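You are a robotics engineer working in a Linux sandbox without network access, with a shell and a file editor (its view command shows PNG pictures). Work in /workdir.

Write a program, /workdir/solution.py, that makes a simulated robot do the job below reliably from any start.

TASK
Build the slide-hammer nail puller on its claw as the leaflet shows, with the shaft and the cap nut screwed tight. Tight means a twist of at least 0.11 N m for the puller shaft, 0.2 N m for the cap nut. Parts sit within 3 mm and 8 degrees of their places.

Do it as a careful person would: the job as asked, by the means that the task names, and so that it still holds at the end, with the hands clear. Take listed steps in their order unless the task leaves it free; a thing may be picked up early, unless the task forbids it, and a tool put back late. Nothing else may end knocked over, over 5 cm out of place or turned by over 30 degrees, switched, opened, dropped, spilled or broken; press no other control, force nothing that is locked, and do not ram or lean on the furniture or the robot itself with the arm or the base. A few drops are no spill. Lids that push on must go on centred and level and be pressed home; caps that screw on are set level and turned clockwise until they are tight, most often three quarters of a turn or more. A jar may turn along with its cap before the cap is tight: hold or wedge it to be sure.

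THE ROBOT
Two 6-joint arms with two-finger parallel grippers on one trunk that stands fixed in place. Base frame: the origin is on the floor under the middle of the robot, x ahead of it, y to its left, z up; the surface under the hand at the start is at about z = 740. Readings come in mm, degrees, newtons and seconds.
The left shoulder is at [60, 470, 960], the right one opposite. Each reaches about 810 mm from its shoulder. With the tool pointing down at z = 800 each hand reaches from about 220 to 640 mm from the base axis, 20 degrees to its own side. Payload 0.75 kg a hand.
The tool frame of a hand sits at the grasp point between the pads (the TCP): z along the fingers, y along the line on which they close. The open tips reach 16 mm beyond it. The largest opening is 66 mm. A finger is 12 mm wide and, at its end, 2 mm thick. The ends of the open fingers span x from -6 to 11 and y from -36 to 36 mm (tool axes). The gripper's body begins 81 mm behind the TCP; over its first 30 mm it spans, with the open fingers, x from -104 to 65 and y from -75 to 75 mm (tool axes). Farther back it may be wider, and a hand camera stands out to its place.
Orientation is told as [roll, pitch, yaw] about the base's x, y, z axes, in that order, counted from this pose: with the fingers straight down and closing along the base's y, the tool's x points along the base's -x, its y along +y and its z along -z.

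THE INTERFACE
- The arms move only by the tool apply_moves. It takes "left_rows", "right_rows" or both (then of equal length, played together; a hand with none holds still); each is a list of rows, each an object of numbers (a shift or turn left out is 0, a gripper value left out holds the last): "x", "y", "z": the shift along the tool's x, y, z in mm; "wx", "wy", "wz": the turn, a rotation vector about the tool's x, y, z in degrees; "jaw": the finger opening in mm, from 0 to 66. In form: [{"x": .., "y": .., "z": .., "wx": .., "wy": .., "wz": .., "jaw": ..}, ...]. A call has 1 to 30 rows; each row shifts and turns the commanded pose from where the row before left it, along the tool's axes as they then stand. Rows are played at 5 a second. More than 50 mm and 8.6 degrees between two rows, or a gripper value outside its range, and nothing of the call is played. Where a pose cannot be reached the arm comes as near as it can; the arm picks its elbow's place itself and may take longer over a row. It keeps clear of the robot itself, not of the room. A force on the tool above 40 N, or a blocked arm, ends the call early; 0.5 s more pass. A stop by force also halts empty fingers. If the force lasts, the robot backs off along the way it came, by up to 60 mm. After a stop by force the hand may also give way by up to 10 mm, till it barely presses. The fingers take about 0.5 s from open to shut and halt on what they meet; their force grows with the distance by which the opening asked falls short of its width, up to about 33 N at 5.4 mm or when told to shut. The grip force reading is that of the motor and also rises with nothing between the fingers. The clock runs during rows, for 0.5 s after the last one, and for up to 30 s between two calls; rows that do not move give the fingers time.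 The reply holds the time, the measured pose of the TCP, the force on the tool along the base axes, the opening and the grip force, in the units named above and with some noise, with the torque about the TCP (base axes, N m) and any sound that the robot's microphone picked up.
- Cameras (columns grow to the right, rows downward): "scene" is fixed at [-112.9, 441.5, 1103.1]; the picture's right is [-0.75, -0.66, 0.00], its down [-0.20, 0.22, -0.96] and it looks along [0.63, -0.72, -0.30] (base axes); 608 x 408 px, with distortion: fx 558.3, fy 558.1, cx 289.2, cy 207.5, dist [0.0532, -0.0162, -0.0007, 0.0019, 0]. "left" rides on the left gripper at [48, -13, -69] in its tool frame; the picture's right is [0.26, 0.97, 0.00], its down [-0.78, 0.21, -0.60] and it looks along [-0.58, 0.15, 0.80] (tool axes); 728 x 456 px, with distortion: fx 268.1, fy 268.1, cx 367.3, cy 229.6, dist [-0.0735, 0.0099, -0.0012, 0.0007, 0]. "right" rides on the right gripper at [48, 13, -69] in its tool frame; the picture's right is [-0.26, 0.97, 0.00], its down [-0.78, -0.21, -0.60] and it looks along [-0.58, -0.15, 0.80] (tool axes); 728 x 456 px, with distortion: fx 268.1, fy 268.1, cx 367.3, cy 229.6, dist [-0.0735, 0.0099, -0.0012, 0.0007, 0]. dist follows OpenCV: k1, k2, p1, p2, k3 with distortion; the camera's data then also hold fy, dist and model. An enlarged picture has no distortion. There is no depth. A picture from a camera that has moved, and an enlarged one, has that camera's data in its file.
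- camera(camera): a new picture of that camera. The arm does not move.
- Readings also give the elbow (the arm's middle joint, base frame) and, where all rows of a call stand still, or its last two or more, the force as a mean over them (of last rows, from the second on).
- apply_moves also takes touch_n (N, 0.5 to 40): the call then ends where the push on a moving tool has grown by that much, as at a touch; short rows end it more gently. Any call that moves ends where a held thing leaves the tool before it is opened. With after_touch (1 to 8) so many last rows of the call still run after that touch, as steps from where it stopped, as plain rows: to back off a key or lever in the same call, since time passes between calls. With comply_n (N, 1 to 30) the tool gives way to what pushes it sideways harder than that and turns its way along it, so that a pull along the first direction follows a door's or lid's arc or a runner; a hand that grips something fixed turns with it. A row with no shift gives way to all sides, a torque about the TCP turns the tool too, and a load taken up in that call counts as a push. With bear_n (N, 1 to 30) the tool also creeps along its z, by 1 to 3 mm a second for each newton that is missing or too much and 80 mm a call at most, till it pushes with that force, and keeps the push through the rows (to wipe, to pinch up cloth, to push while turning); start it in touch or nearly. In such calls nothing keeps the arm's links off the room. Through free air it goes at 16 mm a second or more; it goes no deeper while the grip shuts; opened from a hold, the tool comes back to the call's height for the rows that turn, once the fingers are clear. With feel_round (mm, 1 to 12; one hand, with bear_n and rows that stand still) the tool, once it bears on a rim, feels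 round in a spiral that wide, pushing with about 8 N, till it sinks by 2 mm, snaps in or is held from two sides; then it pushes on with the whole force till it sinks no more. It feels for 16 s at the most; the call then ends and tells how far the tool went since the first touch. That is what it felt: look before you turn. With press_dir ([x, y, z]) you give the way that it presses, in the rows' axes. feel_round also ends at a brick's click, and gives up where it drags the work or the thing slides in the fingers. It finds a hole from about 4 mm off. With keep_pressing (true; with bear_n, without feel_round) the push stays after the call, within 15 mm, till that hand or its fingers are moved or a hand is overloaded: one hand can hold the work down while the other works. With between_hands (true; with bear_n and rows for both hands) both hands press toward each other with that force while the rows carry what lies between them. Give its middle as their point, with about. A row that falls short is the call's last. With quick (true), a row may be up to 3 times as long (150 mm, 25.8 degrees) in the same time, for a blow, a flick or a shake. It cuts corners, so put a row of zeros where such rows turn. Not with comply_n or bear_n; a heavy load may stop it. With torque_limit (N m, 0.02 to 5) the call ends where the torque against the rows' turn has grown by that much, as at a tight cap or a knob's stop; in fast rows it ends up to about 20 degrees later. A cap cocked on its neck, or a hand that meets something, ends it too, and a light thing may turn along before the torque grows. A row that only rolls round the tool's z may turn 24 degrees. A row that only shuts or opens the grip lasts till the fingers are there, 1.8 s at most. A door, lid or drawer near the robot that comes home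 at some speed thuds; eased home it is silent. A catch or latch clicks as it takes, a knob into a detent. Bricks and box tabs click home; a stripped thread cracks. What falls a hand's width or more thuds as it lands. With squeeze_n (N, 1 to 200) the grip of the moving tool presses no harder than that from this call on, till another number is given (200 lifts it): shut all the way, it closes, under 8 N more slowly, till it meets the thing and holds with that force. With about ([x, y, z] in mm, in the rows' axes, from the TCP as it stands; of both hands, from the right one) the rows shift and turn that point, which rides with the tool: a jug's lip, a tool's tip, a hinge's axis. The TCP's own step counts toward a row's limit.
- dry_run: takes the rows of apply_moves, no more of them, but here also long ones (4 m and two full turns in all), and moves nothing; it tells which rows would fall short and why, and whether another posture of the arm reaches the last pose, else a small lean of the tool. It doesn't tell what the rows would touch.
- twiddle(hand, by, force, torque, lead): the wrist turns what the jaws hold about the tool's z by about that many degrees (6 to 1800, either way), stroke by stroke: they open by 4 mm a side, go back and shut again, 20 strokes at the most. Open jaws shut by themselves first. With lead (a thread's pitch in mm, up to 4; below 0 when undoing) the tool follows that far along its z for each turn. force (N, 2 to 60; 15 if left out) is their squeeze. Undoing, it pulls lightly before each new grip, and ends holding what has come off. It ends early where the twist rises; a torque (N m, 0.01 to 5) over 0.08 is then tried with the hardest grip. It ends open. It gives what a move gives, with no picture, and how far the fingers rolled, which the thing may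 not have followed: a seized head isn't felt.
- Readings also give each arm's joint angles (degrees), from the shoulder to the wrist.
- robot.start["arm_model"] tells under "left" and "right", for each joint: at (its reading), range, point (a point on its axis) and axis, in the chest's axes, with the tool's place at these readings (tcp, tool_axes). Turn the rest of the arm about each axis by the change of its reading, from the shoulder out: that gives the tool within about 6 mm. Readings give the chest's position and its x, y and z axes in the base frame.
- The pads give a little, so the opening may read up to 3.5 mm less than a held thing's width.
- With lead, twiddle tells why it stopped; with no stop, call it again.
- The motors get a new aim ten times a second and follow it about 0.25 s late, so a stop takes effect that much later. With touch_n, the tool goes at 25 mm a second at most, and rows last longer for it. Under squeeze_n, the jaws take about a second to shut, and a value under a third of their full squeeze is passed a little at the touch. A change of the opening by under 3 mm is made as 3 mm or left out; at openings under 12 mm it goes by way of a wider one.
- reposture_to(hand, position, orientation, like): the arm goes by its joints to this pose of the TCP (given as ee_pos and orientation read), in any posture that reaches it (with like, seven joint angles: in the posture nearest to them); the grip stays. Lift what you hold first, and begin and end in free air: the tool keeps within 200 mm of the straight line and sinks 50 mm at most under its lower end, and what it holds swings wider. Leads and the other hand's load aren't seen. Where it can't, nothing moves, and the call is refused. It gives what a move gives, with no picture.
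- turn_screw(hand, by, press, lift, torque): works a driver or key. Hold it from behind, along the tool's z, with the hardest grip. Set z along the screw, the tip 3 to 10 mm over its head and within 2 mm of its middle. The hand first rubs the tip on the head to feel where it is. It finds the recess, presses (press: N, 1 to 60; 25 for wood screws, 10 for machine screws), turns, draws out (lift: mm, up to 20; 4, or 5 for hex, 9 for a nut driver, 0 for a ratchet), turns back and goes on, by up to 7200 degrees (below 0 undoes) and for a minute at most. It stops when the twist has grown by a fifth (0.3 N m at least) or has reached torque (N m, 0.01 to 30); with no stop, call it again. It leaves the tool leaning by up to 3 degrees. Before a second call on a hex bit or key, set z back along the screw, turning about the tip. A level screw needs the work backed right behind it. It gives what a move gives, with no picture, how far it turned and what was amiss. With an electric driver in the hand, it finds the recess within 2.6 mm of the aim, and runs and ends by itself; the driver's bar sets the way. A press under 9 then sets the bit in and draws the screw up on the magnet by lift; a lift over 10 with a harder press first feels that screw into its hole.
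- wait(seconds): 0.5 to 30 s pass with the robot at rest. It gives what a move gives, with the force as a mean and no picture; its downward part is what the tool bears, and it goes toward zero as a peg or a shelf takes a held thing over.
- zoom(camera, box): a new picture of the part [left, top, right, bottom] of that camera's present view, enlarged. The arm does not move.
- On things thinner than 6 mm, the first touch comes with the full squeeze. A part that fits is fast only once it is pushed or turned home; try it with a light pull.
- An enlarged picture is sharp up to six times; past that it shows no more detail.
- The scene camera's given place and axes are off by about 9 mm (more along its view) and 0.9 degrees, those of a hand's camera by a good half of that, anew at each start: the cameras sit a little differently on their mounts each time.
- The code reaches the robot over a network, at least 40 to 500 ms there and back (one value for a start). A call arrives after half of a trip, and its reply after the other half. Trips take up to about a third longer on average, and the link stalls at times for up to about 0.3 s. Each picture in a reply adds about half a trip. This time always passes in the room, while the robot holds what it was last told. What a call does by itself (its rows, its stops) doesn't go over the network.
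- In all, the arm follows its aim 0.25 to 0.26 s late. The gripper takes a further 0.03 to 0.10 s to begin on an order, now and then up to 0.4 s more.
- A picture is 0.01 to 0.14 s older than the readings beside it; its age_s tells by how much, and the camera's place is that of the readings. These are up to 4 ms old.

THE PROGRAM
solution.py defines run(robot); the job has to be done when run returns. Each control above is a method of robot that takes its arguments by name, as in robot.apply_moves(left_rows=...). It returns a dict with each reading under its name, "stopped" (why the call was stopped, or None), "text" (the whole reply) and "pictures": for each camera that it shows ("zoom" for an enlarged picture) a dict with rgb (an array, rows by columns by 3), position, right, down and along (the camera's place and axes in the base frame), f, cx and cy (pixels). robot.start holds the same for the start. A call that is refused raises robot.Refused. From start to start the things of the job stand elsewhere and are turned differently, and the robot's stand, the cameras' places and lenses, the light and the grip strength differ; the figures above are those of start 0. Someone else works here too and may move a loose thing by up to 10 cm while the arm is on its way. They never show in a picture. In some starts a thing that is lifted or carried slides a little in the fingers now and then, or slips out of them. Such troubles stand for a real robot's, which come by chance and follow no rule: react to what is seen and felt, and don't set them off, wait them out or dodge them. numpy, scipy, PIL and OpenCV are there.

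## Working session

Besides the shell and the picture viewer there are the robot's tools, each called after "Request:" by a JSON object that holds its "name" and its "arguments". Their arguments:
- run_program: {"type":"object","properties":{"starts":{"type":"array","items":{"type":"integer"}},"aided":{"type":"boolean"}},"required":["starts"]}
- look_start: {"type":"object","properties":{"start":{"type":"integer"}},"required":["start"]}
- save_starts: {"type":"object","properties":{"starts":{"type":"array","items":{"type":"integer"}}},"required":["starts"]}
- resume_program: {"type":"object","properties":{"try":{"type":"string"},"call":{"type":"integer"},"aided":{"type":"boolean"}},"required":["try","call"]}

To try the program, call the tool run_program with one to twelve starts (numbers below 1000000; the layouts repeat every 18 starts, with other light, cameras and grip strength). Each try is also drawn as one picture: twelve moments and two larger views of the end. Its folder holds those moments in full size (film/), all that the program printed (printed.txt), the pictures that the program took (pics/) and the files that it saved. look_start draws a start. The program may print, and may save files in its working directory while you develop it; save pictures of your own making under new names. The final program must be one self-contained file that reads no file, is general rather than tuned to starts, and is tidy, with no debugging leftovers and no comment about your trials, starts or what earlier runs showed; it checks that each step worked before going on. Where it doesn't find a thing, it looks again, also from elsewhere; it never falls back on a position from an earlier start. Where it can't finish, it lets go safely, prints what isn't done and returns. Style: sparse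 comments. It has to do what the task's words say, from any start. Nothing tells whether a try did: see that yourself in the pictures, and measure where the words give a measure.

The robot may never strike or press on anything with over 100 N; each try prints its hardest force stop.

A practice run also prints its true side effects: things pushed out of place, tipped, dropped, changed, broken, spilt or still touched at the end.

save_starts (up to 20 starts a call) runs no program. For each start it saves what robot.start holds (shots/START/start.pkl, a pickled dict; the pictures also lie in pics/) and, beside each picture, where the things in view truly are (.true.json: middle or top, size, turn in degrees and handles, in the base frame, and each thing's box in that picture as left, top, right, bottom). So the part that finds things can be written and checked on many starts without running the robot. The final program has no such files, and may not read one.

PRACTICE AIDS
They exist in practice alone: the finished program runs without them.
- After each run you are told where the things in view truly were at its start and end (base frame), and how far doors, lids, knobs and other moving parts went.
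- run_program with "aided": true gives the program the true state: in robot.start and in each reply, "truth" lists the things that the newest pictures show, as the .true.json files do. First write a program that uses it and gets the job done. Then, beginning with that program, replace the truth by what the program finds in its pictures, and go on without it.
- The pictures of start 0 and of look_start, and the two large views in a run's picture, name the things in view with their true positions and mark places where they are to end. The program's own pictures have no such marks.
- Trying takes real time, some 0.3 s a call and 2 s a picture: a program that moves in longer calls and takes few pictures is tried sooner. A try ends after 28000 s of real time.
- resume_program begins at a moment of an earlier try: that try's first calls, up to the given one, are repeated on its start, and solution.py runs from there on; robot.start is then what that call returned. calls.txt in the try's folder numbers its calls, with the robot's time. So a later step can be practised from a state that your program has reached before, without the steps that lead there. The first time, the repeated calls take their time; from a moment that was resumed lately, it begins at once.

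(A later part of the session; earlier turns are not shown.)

```bash
cd /workdir; wc -l p/*; cat tools/b.sh tools/final.sh; cat p/8job.py
```

```text
  104 p/1kin.py
   49 p/2view.py
  240 p/3arm.py
  122 p/4cal.py
   79 p/5fit.py
  243 p/6bench.py
  236 p/7room.py
  698 p/8job.py
   68 p/dev.py
 1839 total
cat p/[0-9]*.py p/dev.py "$@" > solution.py; python -m pyflakes solution.py 2>/dev/null | grep -v unused; python -m py_compile solution.py; date +%T
cd /workdir; cat p/[0-9]*.py | grep -v '#dbg$' > solution.py; python -m pyflakes solution.py; python -m py_compile solution.py; wc -l solution.py; grep -n 'say(\|note(\|shot(\|hook(' solution.py; date +%T


# ---------------------------------------------------------------- the job

SURVEY = [(260, 350, 1010, 60, 50, 60), (500, 310, 1000, 50, 40, -60), (500, 340, 1020, 100, 50, 60),
          (510, 140, 990, 30, 20, 0), (410, 30, 990, -30, 40, -60), (280, 60, 980, 30, -10, 0),
          (400, 80, 990, 10, 10, 0), (290, 20, 990, 10, 50, 60), (420, 300, 990, 0, 5, 0),
          (270, 300, 990, 0, -10, 0), (270, 310, 1030, 20, 40, -60)]
PAD = np.array([3.7, 0, 7])
AROUND = np.arange(0., 360, 8)

# How to turn a part: where and how wide the fingers hold it, the tilts and least wrist bends to choose from,
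# the stroke that is enough, the degrees between readings, and the twist or the spread of the fingers that means tight.
Hold = namedtuple('Hold', 'along pad width tilts bents stroke step twist spread')
BY_ROD = Hold(100, PAD, 11.5, (55, 65, 75, 85), (14,), 140, 24, np.inf, np.inf)
BY_HEXAGON = Hold(15, PAD, 17.5, (50, 55, 60, 64, 68), (14, 7), 70, 5, 0.22, 0.8)
BY_CAP = Hold(7, PAD + 4 * UP, 27, (48, 54, 60, 90), (14,), 140, 14, 0.32, np.inf)
STRAIN = 0.16  # a twist that, lasting through part of three strokes, tells that the fingers slip on a tight part


def across(azimuth, shunned, weight=50):
    """A cost that is low across the azimuth, and high along the shunned one."""
    return lambda az: weight * (np.cos((az - azimuth) * DEG) ** 2 + 4 * (np.cos((az - shunned) * DEG) > 0.55))


def ends(part, origin, axis):
    """A pose, and for a ring on its side the same pose counted from its other end."""
    return [(origin, axis)] + [(origin + part.height * axis, -axis)] * bool(part.bore and abs(axis[2]) < 0.7)


class Job:
    def __init__(self, robot):
        self.robot, self.arms = robot, [Arm(robot, 'left'), Arm(robot, 'right')]
        self.parts, self.built = kit(), []
        self.shaft, self.cap = self.parts[0], self.parts[-1]
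        self.stud, self.rest = Part('stud', 20, 12, profile=STUD), Part('rest', 30, 112)
        self.stud.steps = [(10, -20, 0), (4, 0, 12)]
        self.room, self.slot, self.last_pick, self.stroke_ends = None, None, None, []

    def nearest(self, point):
        return min(self.arms, key=lambda arm: norm(arm.shoulder - point))

    def post(self, part):
        return self.stud if part is self.shaft else self.shaft

    def seat(self, part):
        """Where the part belongs, counted along its post."""
        if part is self.shaft:
            return 0.
        wide = part.bore > 5
        below = self.parts[1:self.parts.index(part)]
        return (HEX if wide else SHOULDER) + sum(p.height for p in below if (p.bore > 5) == wide)

    def height(self, part):
        """How high the part is on its post; infinite if it is not on it."""
        post = self.post(part)
        on = part.origin is not None and part.upright() and norm(np.cross(part.origin - post.origin, post.axis)) < 8
        return (part.origin - post.origin) @ post.axis if on else np.inf

    def seated(self, part):
        return self.height(part) < self.seat(part) + 2.5

    # ------------------------------------------------------------ finding things

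    def photograph(self, shift):
        for arm in self.arms:
            arm.sweep(joint_line(arm.goal, HOME), jaw=66)
        views = []
        for arm in self.arms:
            own = []
            for x, y, z, azimuth, tilt, roll in SURVEY:
                q = arm.solve(np.array([x, y * arm.side, z]) + shift, tool(-azimuth * arm.side, tilt, -roll * arm.side))
                if not arm.sweep(joint_line(arm.goal, q), hold=2):
                    own.append(View(self.robot.camera(camera=arm.name)['pictures'][arm.name]))
                    own[-1].q = arm.q
                    arm.note_mount(own[-1])
            arm.sweep(joint_line(arm.goal, HOME))
            arm.free = mask_fingers(own)
            for view in own:
                view.free = arm.free
                views.append(arm.adopt(view, view.q))
        return views

    def map_bench(self, views):
        features = calibrate(self.arms, views)
        found = find_upright(self.parts[1:], views, rise=4)
        if len(found) < 5:
            raise Trouble('too few of the parts are seen')
        level_bench(self.arms, views, np.array([origin for _, origin in found]))
        box = find_plate(views)
        guess, self.slot = np.r_[box[0], CLAW_TOP], rot(2, box[2] * DEG)[:, np.argmax(box[1])]
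        self.stud.origin, _, share = fit(STUD, best_views(views, guess), guess, shift=(9, 9, 1))
        if share < 0.35:
            raise Trouble('the stud of the claw is not seen')
        self.room = Room(self.arms, carve(views, features), self.parts + [self.stud, self.rest])
        corner = abs((GRID[::3, ::3] - box[0]) @ rot(2, box[2] * DEG)[:2, :2])
        self.room.cut(np.all(corner < np.array(box[1]) / 2 + 10, -1), TABLE + 18)
        for part, origin in find_upright(self.parts[1:], views, rise=0):
            part.origin = origin
        lying = self.lying_shafts(views, 0.3)
        if lying:
            self.shaft.origin, self.shaft.axis = lying[0]

    def survey(self):
        """Calibrates the arms and finds the claw, the parts and all that is in the way."""
        views = []
        for shift in (0, 0, 0), (-25, 0, 20), (10, 0, -15):
            views += self.photograph(shift)
            try:
                self.map_bench(views)
                break
            except Trouble as trouble:
                print(f'Looking again: {trouble}.')
        else:
            raise GiveUp('the claw and the parts were not found')
        for part in sorted(self.parts, key=lambda p: p.origin is None):
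            if part.origin is None:
                part.near = self.stud.origin + [-80, -60, 0]
                self.search(part)
            self.room.cut(part.gap(level(TABLE + 6, 3)) < 16 + 0.3 * part.height * part.upright(), TABLE)
        if self.shaft.origin[2] > TABLE + 14:
            self.rest.origin, self.rest.axis = self.shaft.at(31) - 8 * UP, self.shaft.axis
            self.room.cut(self.rest.gap(level(TABLE + 6, 3)) < 16, TABLE)

    def lying_shafts(self, views, floor):
        lying = find_lying(self.shaft, views, (TABLE + 20, TABLE + 8), self.room.lower_than(60, 11))
        return [(origin, axis) for score, origin, axis in lying if score > floor]

    def pictures(self, point, elevation, reach=None, swing=0):
        """Pictures of a point from up to three sides, enlarged if a reach is given."""
        arm, views = self.nearest(point), []
        self.room.travel(self.room.other(arm), HOME)
        sides = heading(point - arm.shoulder) + swing + np.array([-70, 0, 70])
        for azimuth in sides[::1 if wrap((arm.facing() - sides[1]) * DEG) < 0 else -1]:
            with contextlib.suppress(Trouble):
                self.room.look(arm, point, lambda az: abs(wrap((az - azimuth) * DEG)) / DEG, elevation, jaw=66)
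                views.append(arm.zoom(point, reach) if reach else arm.picture())
                if not reach:
                    views[-1].free = arm.free
        return views

    def search(self, part):
        """Looks for a part on its post if it was last near there, then round that place, then over all the bench."""
        post, near = self.post(part), part.near if part.origin is None else part.middle()
        if post.origin is not None and post.upright() and norm((near - post.origin)[:2]) < 45:
            if self.find_on_post(part):
                return
        part.origin, part.near = None, near
        others = [np.array([x, y, TABLE]) for x in (300, 530) for y in (-390, -160, 70, 300)]
        tried = [(p.middle(), p.radius + min(part.radius, part.height / 2) - 5)
                 for p in self.parts + [self.stud] if p.origin is not None and p.upright()]
        for swing, elevation in (0, 48), (35, 62):
            for place in [np.r_[near[:2], TABLE]] + sorted(others, key=lambda p: norm(p - near)):
                views = self.pictures(place, elevation, swing=swing)
                shot('search', self.nearest(place), part, views, place, UP, 0)  #dbg
                if len(views) > 1:
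                    self.identify(part, views, tried)
                if part.origin is not None:
                    return
            tried = [(spot, gap) for spot, gap in tried if spot[2] > TABLE]
        raise GiveUp(f'the {part.name} is nowhere to be seen')

    def identify(self, part, views, tried):
        """Takes a close look at the likeliest spots in the pictures."""
        if part is self.shaft:
            poses, share = self.lying_shafts(views, 0.15)[:3], 0
            for _ in range(2 * bool(poses)):
                origin, axis, share = max((fit(part.profile, views, *pose, (10, 7, 12), (3, 6)) for pose in poses), key=lambda f: f[2])
                poses = (origin, axis), (origin + part.height * axis, -axis)
                shot('lying', views[0].arm, part, views, origin, axis, share)  #dbg
            if share > 0.43:
                part.origin, part.axis = origin, axis
            return
        standing = [origin * [1, 1, 0] + TABLE * UP for _, origin in find_upright([part], views, avoid=tried, rise=0)]
        looks = 0
        for spot in standing + blobs(part, views, self.room.lower_than(45, 1)):
            if looks < 3 and all(norm((spot - place)[:2]) > gap for place, gap in tried):
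                looks += 1
                tried.append((spot, 12))
                close = self.pictures(spot + part.radius * UP, 40, 20 + np.hypot(part.radius, part.height / 2))
                share, origin, axis = find_resting(part, close, spot) if len(close) > 1 else (0, spot, UP)
                shot('resting', self.nearest(spot), part, close, origin, axis, share)  #dbg
                if share > 0.46:
                    part.origin, part.axis = origin, axis
                    return

    def sighted(self, part, views, height, span, hidden=None):
        """Whether the pictures show the part, rather than the bare post, about so high. Notes its place if so."""
        post, r, wide = self.post(part), 6 if height < SHOULDER - 5 else 4, 1 + 2 * len(views)
        origin, axis, share = fit(part.profile, views, post.at(height), post.axis, (wide, wide, span), hidden=hidden)
        bare = STUD if post is self.stud else [(r, height), (r, min(height + part.height, post.height))]
        foot = origin - (origin - post.origin) @ post.axis * post.axis
        rival = fit(bare, views, foot, post.axis, (2.5, 2.5, 0), hidden=hidden)[2]
        shot('seated', views[0].arm, part, views, origin, axis, share)  #dbg
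        say('sighted', part.name, share, rival, (origin - post.origin) @ post.axis - self.seat(part))  #dbg
        if share > max(0.35, rival):
            part.origin, part.axis = origin, axis
        return share > max(0.35, rival)

    def find_on_post(self, part):
        post = self.post(part)
        part.origin, part.axis = post.at(self.seat(part)), post.axis
        for height in [self.seat(part) + 3] + [SHOULDER] * (part.bore > 5):
            size = min(part.height, 60) / 2
            views = self.pictures(post.at(height + size), 12, 22 + max(size, part.radius))
            if views and self.sighted(part, views, height, 6):
                return True
        part.origin, part.near = None, post.origin
        return False

    def check_seat(self, arm, part):
        """Looks from where the hand is, and if that leaves a doubt, from all sides."""
        post, size = self.post(part), min(part.height, 60) / 2
        views = [arm.zoom(post.at(self.seat(part) + size), 17 + max(size, part.radius))]
        if not (self.sighted(part, views, self.seat(part) + 1, 3.5, arm.hides) and self.seated(part)):
            if not (self.find_on_post(part) and self.seated(part)):
                raise Trouble(f'the {part.name} is not down in its place')

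    def confirm(self, arm, part):
        """Checks and refines the part's place from close above it."""
        if part is self.shaft:
            views = [arm.picture()]
            like = likeness(laid_out(views[0], part.middle()[2] + 2), part.colour)
            share, middle, angle = match_lying(part, like, part.middle()[:2], heading(part.axis) * DEG, (3, 6, 2))
            axis = rot(2, angle - heading(part.axis) * DEG) @ part.axis
            origin = np.r_[middle, part.middle()[2]] - axis * part.height / 2
        else:
            views = [arm.zoom(part.middle(), part.radius + 14)]
            spans = ((6, 6, 0.5), (0, 0)) if part.upright() else ((6, 0.5, 6), (0, 6))
            origin, axis, share = fit(part.profile, views, part.origin, part.axis, *spans, arm.hides)
        shot('confirm', arm, part, views, origin, axis, share)  #dbg
        if share < (0.15 if part is self.shaft else 0.4):
            raise Trouble(f'the {part.name} is no longer where it was')
        part.origin, part.axis = origin, axis

    # ------------------------------------------------------------ planning

    def opening(self, part, margin=7):
        return 2 * part.radius + 6 + 2 * min(margin, 7)

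    def spare(self):
        return {**dict.fromkeys(self.built + [self.stud], 99), self.shaft: 5}

    def grip_way(self, arm, part, tilt, origin, axis, margin=7):
        """The best way down to a part in this pose, with the fingers at this tilt to its axis.

        Only the shaft is given the part of the margin that is over 7.
        """
        standing = np.sign(axis[2]) * (abs(axis[2]) > 0.7)
        pad = np.array([3.7, 0, 11 if part.height < 15 or part is self.shaft and origin[2] < TABLE + 14 else 8])
        lowest = 1.5 + 5 * np.sin(tilt * DEG) + (16 - pad[2]) * abs(np.cos(tilt * DEG))
        along = 82 if part is self.shaft else max(0.53 * part.height, lowest * abs(standing))
        hover = 28 + (part.height - along if standing else 12 + part.radius)
        along = part.height - along if standing < 0 else along
        stance = frame(standing * UP) if standing else frame(axis) @ rot(2, -90 * DEG)
        swing = 12 if standing else 6
        way = Way(arm, pad, stance @ tool(0, tilt), origin + along * axis, UP, [0, 27, hover], [0, swing, swing])
        way.pose, way.stance, way.along = (origin, axis), stance, along
        way.grasp = pad - along * tool(0, tilt)[2], tool(0, tilt)
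        spare = {self.shaft: min(7 - margin, 0), part: 99, self.room.other(arm): 99, self.rest: 99 * (part is self.shaft)}

        def missed(azimuths):
            return 10 * np.sum(np.cos(np.subtract.outer(azimuths, part.misses) * DEG) > 0.9, -1)
< truncated lines 277-431 >
...at(part), self.parts[self.parts.index(part) - 1]
        bare = max(seat, self.shaft.height - 45)
        ring = [(below.radius, seat - below.height), (below.radius, seat - .8), (below.radius - .8, seat)] * (seat == bare)
        return ring + [(4, bare)] + [corner for corner in ROD if corner[1] > bare]

    def align(self, way, part, swing):
        """Measures the held part and the tip that it goes on, and aims the way at that. False if either is not seen."""
        arm, other, post = way.arm, self.room.other(way.arm), self.post(part)
        tip, facing, size = post.at(post.height), arm.facing(), min(part.height, 70) / 2
        swung = facing + swing + 25 * other.side * (post is self.stud)
        first = self.room.look(other, tip, across(swung, facing), 10, jaw=66)
        views = [other.zoom(tip + (size - 2) * UP, 30 + size)]
        if post is self.stud:
            self.room.look(other, tip, across(first, facing, 200), 10)
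        views.append((other if post is self.stud else arm).zoom(tip + (size - 2) * UP, 30 + size))
        if not self.measure(way, part, views):
            return False
        span = 5 + abs(swing) / 6
        foot, _, share = fit(self.top_profile(part), views, np.r_[post.origin[:2], CLAW_TOP], post.axis, (span, span, 2),
                             hidden=lambda view, X: arm.hides(view, X, load=True))
        say('post', share, foot - post.origin, foot + post.axis * post.height - self.stud.origin)  #dbg
        if share < 0.27:
            return False
        tip = foot + post.axis * post.height
        way.axis = unit(tip - post.origin) if post is self.shaft else post.axis
        way.base = tip - way.axis * post.height
        return True

    def thread(self, way, part):
        """Brings the held part's bore down over the tip of its post."""
        top, swings = self.post(part).height, itertools.cycle((0, 30, -30))
        swing, other = next(swings), self.room.other(way.arm)
        for attempt in range(7):
            if attempt in (3, 5):
                swing = next(swings)
            way.go(top + 17, 15, 0.9, 0.8)
            way.go(top + 10, 3.5, 0.6, 0.5)
            before = way.reached()
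            if not self.align(way, part, swing):
                swing = next(swings)
            elif norm(way.reached() - before) < 2.5:
                way.go(top + 3, 3.5, 0.6, 0.3)
                if part.bore:
                    if way.go(max(top - 11, self.seat(part)), 3.5, 0.5, give=4.5):
                        return
                else:
                    depth = top - self.seat(part) - part.thread
                    way.go(top - depth - 3, 3, 0.5, give=4.5)
                    if part is self.shaft:  # the push may have slid it up in the fingers
                        origin, axis = way.arm.held()
                        seen = fit(part.profile, [other.zoom(self.stud.at(30), 50)], origin, axis, (2.5, 2.5, 10), hidden=way.arm.hides)
                        say('slid', seen[0] - origin, seen[2])  #dbg
                        way.spot = part.spot = part.spot + (seen[0] - origin) @ axis * part.hold[2]
                    note(f'threaded {way.reached()}', way.arm, part)  #dbg
                    if way.reached() @ way.axis < top - depth + min(depth, 4.5):
                        return
            way.go(top + 32, 30, 0)
        raise Trouble(f'the {part.name} does not go on')

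    def bring(self, part):
        """Fetches the part and sets it over the tip of its post."""
        arm = self.fetch(part)
        way = self.mount_way(arm, part, part.spot, part.hold)
        if way.score == -np.inf:
            self.room.travel(self.room.other(arm), HOME)
            way = self.mount_way(arm, part, part.spot, part.hold)
        if way.score == -np.inf:
            raise Trouble(f'the {part.name} cannot be brought to its place')
        say('mount', part.name, arm.name, way.azimuth, way.swings, way.bend, round(way.score, 1))  #dbg
        way.begin(self.room)
        self.thread(way, part)
        self.post(part).origin, self.post(part).axis = way.base, way.axis
        return way

    def take_again(self, part):
        """Grips a ring that has caught on the shaft."""
        arm, height = self.nearest(part.origin), self.height(part)
        self.room.travel(self.room.other(arm), HOME)
        way = self.mount_way(arm, part, PAD + 2 * UP - 0.6 * part.height * tool(0, 50)[2], tool(0, 50), [part])
        if way.score == -np.inf:
            raise Trouble(f'no hand can get at the {part.name}')
        way.base, way.height = part.origin - height * way.axis, height + 10
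        way.sidle(self.room, way.bearing(), way.jaw)
        way.go(height, 3.5, 0.7, 0.6)
        arm.grip(0, squeeze_n=part.squeeze)
        arm.take(part, part.origin, part.axis, centred=True)
        way.spot, way.hold, way.base = part.spot, part.hold, self.shaft.origin
        return way

    def slide_down(self, way, part):
        seat = self.seat(part)
        if part.bore > 5 and way.height > SHOULDER - 8:
            for attempt in range(7):
                way.go(SHOULDER + 20, 15, 0.3, 0.3, give=9)
                way.go(SHOULDER + 4, 4, 0.5, 0.3)
                if way.go(SHOULDER - 10, 3.5, 0.4, give=4.5):
                    break
                say('SHOULDER', attempt)  #dbg
                way.base = self.shaft.origin + rot(2, 2.4 * attempt)[:, 0] * (1 + 0.15 * attempt)
            else:
                raise Trouble(f'the {part.name} catches on the shoulder of the shaft')
            way.base = self.shaft.origin
        if way.height > seat + 12:
            way.go(seat + 9, 12, 0.3, 0.2, give=9)
        way.go(seat - 2, 4, 0.3, give=6)
        if way.reached() @ way.axis > seat + 1.5:
            way.go(way.height - 3, 4, 0)
        note(f'down {way.reached() - seat * way.axis}', way.arm, part)  #dbg

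    def let_go(self, arm, part):
        arm.release(self.opening(part))
        arm.slide(12 * UP - 55 * rot(2, arm.facing() * DEG)[:, 0])

    def free_hands(self, part):
        """Puts back what is held, unless it is on its post, and takes the fingers away from the post."""
        post = self.post(part)
        for arm in self.arms:
            if arm.load and post.gap(arm.held()[0]) > 0:
                self.put_down(self.last_pick, part)
            elif post.origin is not None and norm((arm.pose()[0] - post.origin)[:2]) < 40:
                self.let_go(arm, part)

    # ------------------------------------------------------------ screwing

    def start_thread(self, way, part):
        """Turns the held part back as far as the arm can go, then clockwise into its thread, and lets go."""
        self.room.travel(self.room.other(way.arm), HOME)
        post, now = self.post(part), way.bearing()
        run = way.stroke(self.room, way.jaw, self.spare(), through=now)
        way.orbit(now, run[0])
        way.orbit(run[0], run[-1], 0.5)
        note('started', way.arm, part)  #dbg
        part.origin, part.axis = post.at(self.seat(part) + part.thread - (run[0] - run[-1]) / 360 * PITCH), post.axis
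        way.arm.release(way.jaw)
        way.orbit(run[-1], now, -2)
        self.let_go(way.arm, part)

    def reach_for(self, part, hold):
        """Puts the open fingers round the mounted part, in the posture that gives the best stroke."""
        jaw, options = self.opening(part), []
        for arm, tilt, bend, bent in itertools.product(self.arms, hold.tilts, (1, -1), hold.bents):
            way = Way(arm, hold.pad, tool(0, tilt), part.at(hold.along), self.shaft.axis, [0], [0])
            way.bend = bend
            run = way.stroke(self.room, jaw, {**self.spare(), part: 99 if part is self.cap else 5, self.room.other(arm): 99}, bent)
            if len(run) > 4:
                worth = min(np.ptp(run), hold.stroke) + bent - tilt / 8 - norm(part.origin - arm.shoulder) / 20
                if hold is BY_HEXAGON and np.ptp(run) < 55:  # a short stroke that failed is next tried on another phase of the flats
                    worth -= 15 * np.cos(6 * (run[-1] - np.array(self.stroke_ends)) * DEG).sum()
                options.append((worth, way, run))
        if not options:
            raise Trouble(f'there is no room to turn the {part.name}')
        _, way, run = max(options, key=lambda option: option[0])
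        self.room.travel(self.room.other(way.arm), HOME)
        way.sidle(self.room, run[len(run) // 3], jaw)
        say('reach', part.name, way.arm.name, way.bend, round(heading(way.hold[[2, 0], 2] * [-1, 1])), run[0], run[-1], way.reached())  #dbg
        way.orbit(run[len(run) // 3], run[0])
        return way, run[0], run[-1]

    def screw(self, part, hold, degrees):
        """Turns the part clockwise, stroke by stroke, by up to so many degrees. Returns the arm and whether it got tight."""
        way, first, last = self.reach_for(part, hold)
        marks = np.linspace(first, last, int((first - last) / hold.step + 1.9))
        arm, centred, end, firm, strained = way.arm, way.offset - way.miss(), last, 0, 0
        offsets, frictions = way.rehearse(marks)
        say('friction', (100 * frictions).round())  #dbg
        while degrees > 0 and firm < 2 and strained < 3:
            way.offset = centred
            way.orbit(end, first)
            centred = centred - 0.6 * way.miss()
            narrowest = arm.grip(0, squeeze_n=200)
            if abs(narrowest - hold.width) > 4:
                raise Trouble(f'the fingers missed the {part.name}')
            gripped, twists, firm = way.miss(), [0, 0], 0
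            for start, end, way.offset, friction in zip(marks, marks[1:], offsets, frictions):
                sink = np.clip(self.height(part) - self.seat(part), 0, (start - end) / 360 * PITCH)
                way.orbit(start, end, sink)
                part.origin, degrees = part.at(-sink), degrees - (start - end)
                narrowest = min(narrowest, arm.get('opening'))
                twists.append(way.twist() - friction)
                if twists[-1] > 0.08 and hold is not BY_ROD: say('  mark', end, round(twists[-1], 2), arm.get('opening'), way.miss() - gripped, [t[2] for t in true_of(arm, [part.name, self.shaft.name])])  #dbg
                firm = firm + 1 if twists[-1] > hold.twist or arm.get('opening') - narrowest > hold.spread else 0
                walked_off = norm((way.miss() - gripped)[:2]) > 8 or arm.get('opening') < hold.width - 2.3
                if firm == 2 or degrees <= 0 or walked_off:
                    break
            strained += max(twists if walked_off else np.convolve(twists, np.ones(3) / 3)) > STRAIN
            note(f'stroke {[int(100 * t) for t in twists[2:]]} {gripped} {way.miss()}', arm, part)  #dbg
            arm.grip(self.opening(part))
        way.orbit(end, (2 * first + last) / 3)
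        self.let_go(arm, part)
        self.stroke_ends += [last] * (hold is BY_HEXAGON)
        return arm, firm == 2 or strained == 3

    # ------------------------------------------------------------ the steps

    def set_out(self, part):
        """Moves a part now if the standing shaft would be in the way of getting it later."""
        if not self.handy(part, part.origin, part.axis):
            self.relay(part)

    def add_ring(self, part):
        if not self.seated(part):
            way = self.bring(part) if self.height(part) == np.inf else self.take_again(part)
            self.slide_down(way, part)
            self.let_go(way.arm, part)
            self.check_seat(way.arm, part)

    def add_screwed(self, part):
        if self.height(part) == np.inf:
            self.start_thread(self.bring(part), part)
        if part is self.shaft and self.height(part) > 1:
            self.screw(part, BY_ROD, self.height(part) / PITCH * 360 + 120)
        arm, tight = self.screw(part, BY_HEXAGON, 200) if part is self.shaft else self.screw(part, BY_CAP, 2900)
        self.check_seat(arm, part)
        if not tight:
            raise Trouble(f'the {part.name} does not get tight')

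    def push_home(self):
        """Slides the puller back if the work has moved its claw along the slot."""
        weight = self.parts[3]
        for near_enough in 1.6, 2, 2:
            shift = (self.stud.origin - weight.origin) @ self.slot * self.slot if self.find_on_post(weight) else 0
            say('home', shift)  #dbg
            if norm(shift) < near_enough:
                return
            self.shaft.origin, self.shaft.axis = self.stud.origin - shift, UP
            arm = self.take_again(weight).arm
            start, force = arm.pose()[0], arm.get('wrist_force')
            for _ in range(int(norm(shift)) + 8):
                if (arm.pose()[0] - start) @ unit(shift) < norm(shift) + 1 and norm(arm.get('wrist_force') - force) < 15:
                    arm.slide(1.5 * unit(shift))
                    say('  push', arm.pose()[0] - start, arm.get('wrist_force'))  #dbg
            self.let_go(arm, weight)

    def persist(self, step, part):
        """Does a step. After a mishap it frees the hands, finds the part anew and goes on from there."""
        for attempt in range(9):
            try:
                if attempt:
                    self.free_hands(part)
                    self.search(part)
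                return step(part)
            except (Trouble, self.robot.Refused) as trouble:
                print(f'Trying again: {trouble}.')
        raise GiveUp(f'all tries with the {part.name} failed')

    def finish(self):
        """Sets down whatever is still held and takes both hands clear."""
        for arm in self.arms:
            with contextlib.suppress(Trouble, self.robot.Refused):
                if arm.load:
                    self.free_hands(arm.load)
            with contextlib.suppress(Trouble, self.robot.Refused):
                if arm.load:
                    arm.slide((TABLE - arm.held()[0][2]) * UP, touch_n=8)
                    self.let_go(arm, arm.load or self.cap)
        for arm in self.arms if self.room else ():
            with contextlib.suppress(Trouble, self.robot.Refused):
                self.free_hands(self.cap if self.built else self.shaft)
                self.room.travel(arm, HOME)

    def run(self):
        try:
            self.survey()
            for part in self.parts[1:]:
                self.persist(self.set_out, part)
            for part in self.parts:
                self.persist(self.add_ring if part.bore else self.add_screwed, part)
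                part.origin, part.axis = self.post(part).at(self.seat(part)), self.post(part).axis
                self.built.append(part)
            with contextlib.suppress(Trouble):
                self.push_home()
            print('The nail puller is built, with the shaft and the cap nut tight.')
        except Exception as reason:
            say(traceback.format_exc())  #dbg
            print(f'Stopped: {reason}. Not done:', ', '.join(part.name for part in self.parts[len(self.built):]))
        finally:
            self.finish()


def run(robot):
    Job(robot).run()
```

```bash
cd /workdir; sed -n 275,435p p/8job.py
```

```text
        sight = heading(post.origin - self.room.other(arm).shoulder)
        spare = {**self.spare(), **dict.fromkeys(spare, 99)}
        return way.plan(self.room, AROUND, self.opening(part), spare, across(sight, sight, 10))

    def direct_grip(self, part, origin, axis, margin):
        """The best grip from which the same hand can also mount the part, or None."""
        if part is self.shaft:
            tilts = 75, 62
        elif axis[2] < 0.7:
            tilts = 52, 60, 70, 82
        else:
            tilts = (50,) if part.bore > 5 else (48, 38, 26)
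        options = []
        for arm, tilt, pose in itertools.product(self.arms, tilts, ends(part, origin, axis)):
            way = self.grip_way(arm, part, tilt, *pose, margin)
            if way.score > -np.inf:
                score = way.score + self.mount_way(arm, part, *way.grasp, [part, self.room.other(arm)]).score
                options.append((score - norm(self.stud.origin - arm.shoulder) / 30, way))
        score, way = max(options, key=lambda option: option[0], default=(-np.inf, None))
        return way if score > -np.inf else None

    def handy(self, part, origin, axis):
        """Whether the part could be taken from there with room to spare once its turn has come."""
        earlier = [(p, p.origin, p.axis) for p in self.parts[:self.parts.index(part)]]
        for p, _, _ in earlier:
            p.origin, p.axis = self.stud.origin if p is self.shaft else None, UP
        way = self.direct_grip(part, origin, axis, 17)
        for p, *pose in earlier:
            p.origin, p.axis = pose
        return way is not None

    def free_poses(self, part):
        """Poses on the open bench, the handiest first. A part that has fallen over may also be laid on its side."""
        X = level(TABLE + 12, 12).reshape(-1, 3)
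        X = X[(X[:, 0] > self.stud.origin[0] - 180) & (norm(X - self.stud.origin, axis=1) < 300)]
        gap = self.room.gap(X)
        order = np.argsort(norm(X - self.nearest(self.stud.origin).shoulder, axis=1) / 15 + abs(X[:, 1]) / 15 - np.minimum(gap, 75))
        places = X[order][gap[order] > 38] - 12 * UP
        if part is not self.shaft:
            yield from ((place, UP) for place in places[:30])
        if part.axis[2] < 0.7:
            for place, axis in itertools.product(places[:30:3], rot(2, np.arange(8) * np.pi / 4)[..., 0]):
                origin = place + part.radius * UP - axis * part.height / 2
                if self.room.gap(origin + np.linspace(0, part.height, 9)[:, None] * axis, {part: 99}).min() > 25:
                    yield origin, axis

    def relay_ways(self, part, margin):
        """A grip, and a way to a free place from which the part can be taken for mounting; or None."""
        tilts = (10, 20, 30, 40, 48, 55) if part.axis[2] > 0.7 else (140, 144) if part.upright() else (50, 55, 70, 90, 115)
        grips = [(self.grip_way(arm, part, tilt, *pose, margin), tilt)
                 for arm in self.arms for tilt in tilts for pose in ends(part, part.origin, part.axis)]
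        grips = sorted((g for g in grips if g[0].score > -np.inf), key=lambda g: -g[0].score)
        for pose in self.free_poses(part) if grips else ():
            pairs = ((way, self.grip_way(way.arm, part, tilt, *pose)) for way, tilt in grips)
            pair = next((pair for pair in pairs if pair[1].score > -np.inf), None)
            if pair and self.handy(part, *pose):
                return pair
        return None

    # ------------------------------------------------------------ handling

    def make_room(self, arm, point):
        other = self.room.other(arm)
        p = other.pose()[0]
        if norm((p - point)[:2]) < 230 or norm((p - self.stud.origin)[:2]) < 110 or p[2] < TABLE + 220:
            self.room.travel(other, HOME)

    def come_down(self, way):
        way.go(14, 15, 0.9, 0.8)
        way.go(3.5, 3.5, 0.6, 0.4)
        way.go(0)
        if way.reached()[2] > 1.3:
            way.go(-min(way.reached()[2], 4))

    def pick(self, way, part):
        arm, self.last_pick, (part.origin, part.axis) = way.arm, way, way.pose
        self.make_room(arm, way.base)
        way.begin(self.room, way.jaw)
        self.confirm(arm, part)
        way.base, way.pose = part.at(way.along), (part.origin, part.axis)
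        self.come_down(way)
        width = arm.grip(0, squeeze_n=part.squeeze)
        if not -6 < width - (12 if part is self.shaft else 2 * part.radius) < 2:
            note('missed', arm, part)  #dbg
            arm.release(way.jaw)
            way.go(way.marks[-1], 80, 0)
            part.misses.append(way.azimuth)
            raise Trouble(f'the fingers missed the {part.name}')
        arm.take(part, part.origin, part.axis, centred=True)
        note('picked', arm, part)  #dbg
        way.go(way.marks[-1] + 10, 80, 0)
        if part.heavy:
            arm.sag = np.clip(arm.goal - arm.q, -2 * DEG, 2 * DEG)

    def put_down(self, way, part):
        arm, (origin, axis) = way.arm, way.pose
        way.spot, way.hold, way.base = part.spot, way.stance @ part.hold, origin
        self.make_room(arm, origin)
        way.begin(self.room)
        self.come_down(way)
        way.go(way.height - 2)
        part.origin, part.axis = np.r_[arm.held()[0][:2], origin[2]], axis
        arm.release(way.jaw)
        way.go(way.marks[-1], 80, 0)
        self.confirm(arm, part)

    def relay(self, part, margin=7):
        """Moves the part to a better place. False if there is no way to."""
        ways = self.relay_ways(part, margin)
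        if ways:
            say('relay', part.name, ways[0].pose, ways[1].pose)  #dbg
            self.pick(ways[0], part)
            self.put_down(ways[1], part)
        return bool(ways)

    def fetch(self, part):
        """Takes the part up in a grip fit for mounting and returns the arm."""
        for margin in 7, 2, 7:
            way = self.direct_grip(part, part.origin, part.axis, 17) or self.direct_grip(part, part.origin, part.axis, margin)
            if way:
                self.pick(way, part)
                return way.arm
            if not self.relay(part, margin):
                foot = part.middle()[2] - (part.height / 2 if part.upright() else part.radius)
                self.room.cut((part.gap(level(foot, 3)) < 28) & (self.room.heights < TABLE + 35), foot - 3)
        raise Trouble(f'no hand can get at the {part.name}')

    def measure(self, way, part, views):
        """Sees how the held part lies in the fingers now. False if the pictures do not show it."""
        arm, slant = way.arm, 7 if part is self.shaft else 12
        steady, shifted = (fit(part.profile, views, *arm.held(), (wide, wide, deep), (lean, lean), arm.hides)
                           for wide, deep, lean in ((5, 9, 2), (7.5, 17, slant)))
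        origin, axis, share = shifted if shifted[2] > steady[2] + 0.06 else steady
        shot('align', arm, part, views, origin, axis, share)  #dbg
        if share > 0.3:
            arm.take(part, origin, axis)
            way.spot, way.hold = part.spot, part.hold
        return share > 0.3

    def top_profile(self, part):
        """The top of the part's post, with the ring that is to lie under the part if that is up there."""
        if part is self.shaft:
            return STUD
        seat, below = self.seat(part), self.parts[self.parts.index(part) - 1]
        bare = max(seat, self.shaft.height - 45)
        ring = [(below.radius, seat - below.height), (below.radius, seat - .8), (below.radius - .8, seat)] * (seat == bare)
        return ring + [(4, bare)] + [corner for corner in ROD if corner[1] > bare]

    def align(self, way, part, swing):
        """Measures the held part and the tip that it goes on, and aims the way at that. False if either is not seen."""
        arm, other, post = way.arm, self.room.other(way.arm), self.post(part)
        tip, facing, size = post.at(post.height), arm.facing(), min(part.height, 70) / 2
        swung = facing + swing + 25 * other.side * (post is self.stud)
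        first = self.room.look(other, tip, across(swung, facing), 10, jaw=66)
        views = [other.zoom(tip + (size - 2) * UP, 30 + size)]
        if post is self.stud:
            self.room.look(other, tip, across(first, facing, 200), 10)
        views.append((other if post is self.stud else arm).zoom(tip + (size - 2) * UP, 30 + size))
        if not self.measure(way, part, views):
            return False
        span = 5 + abs(swing) / 6
```

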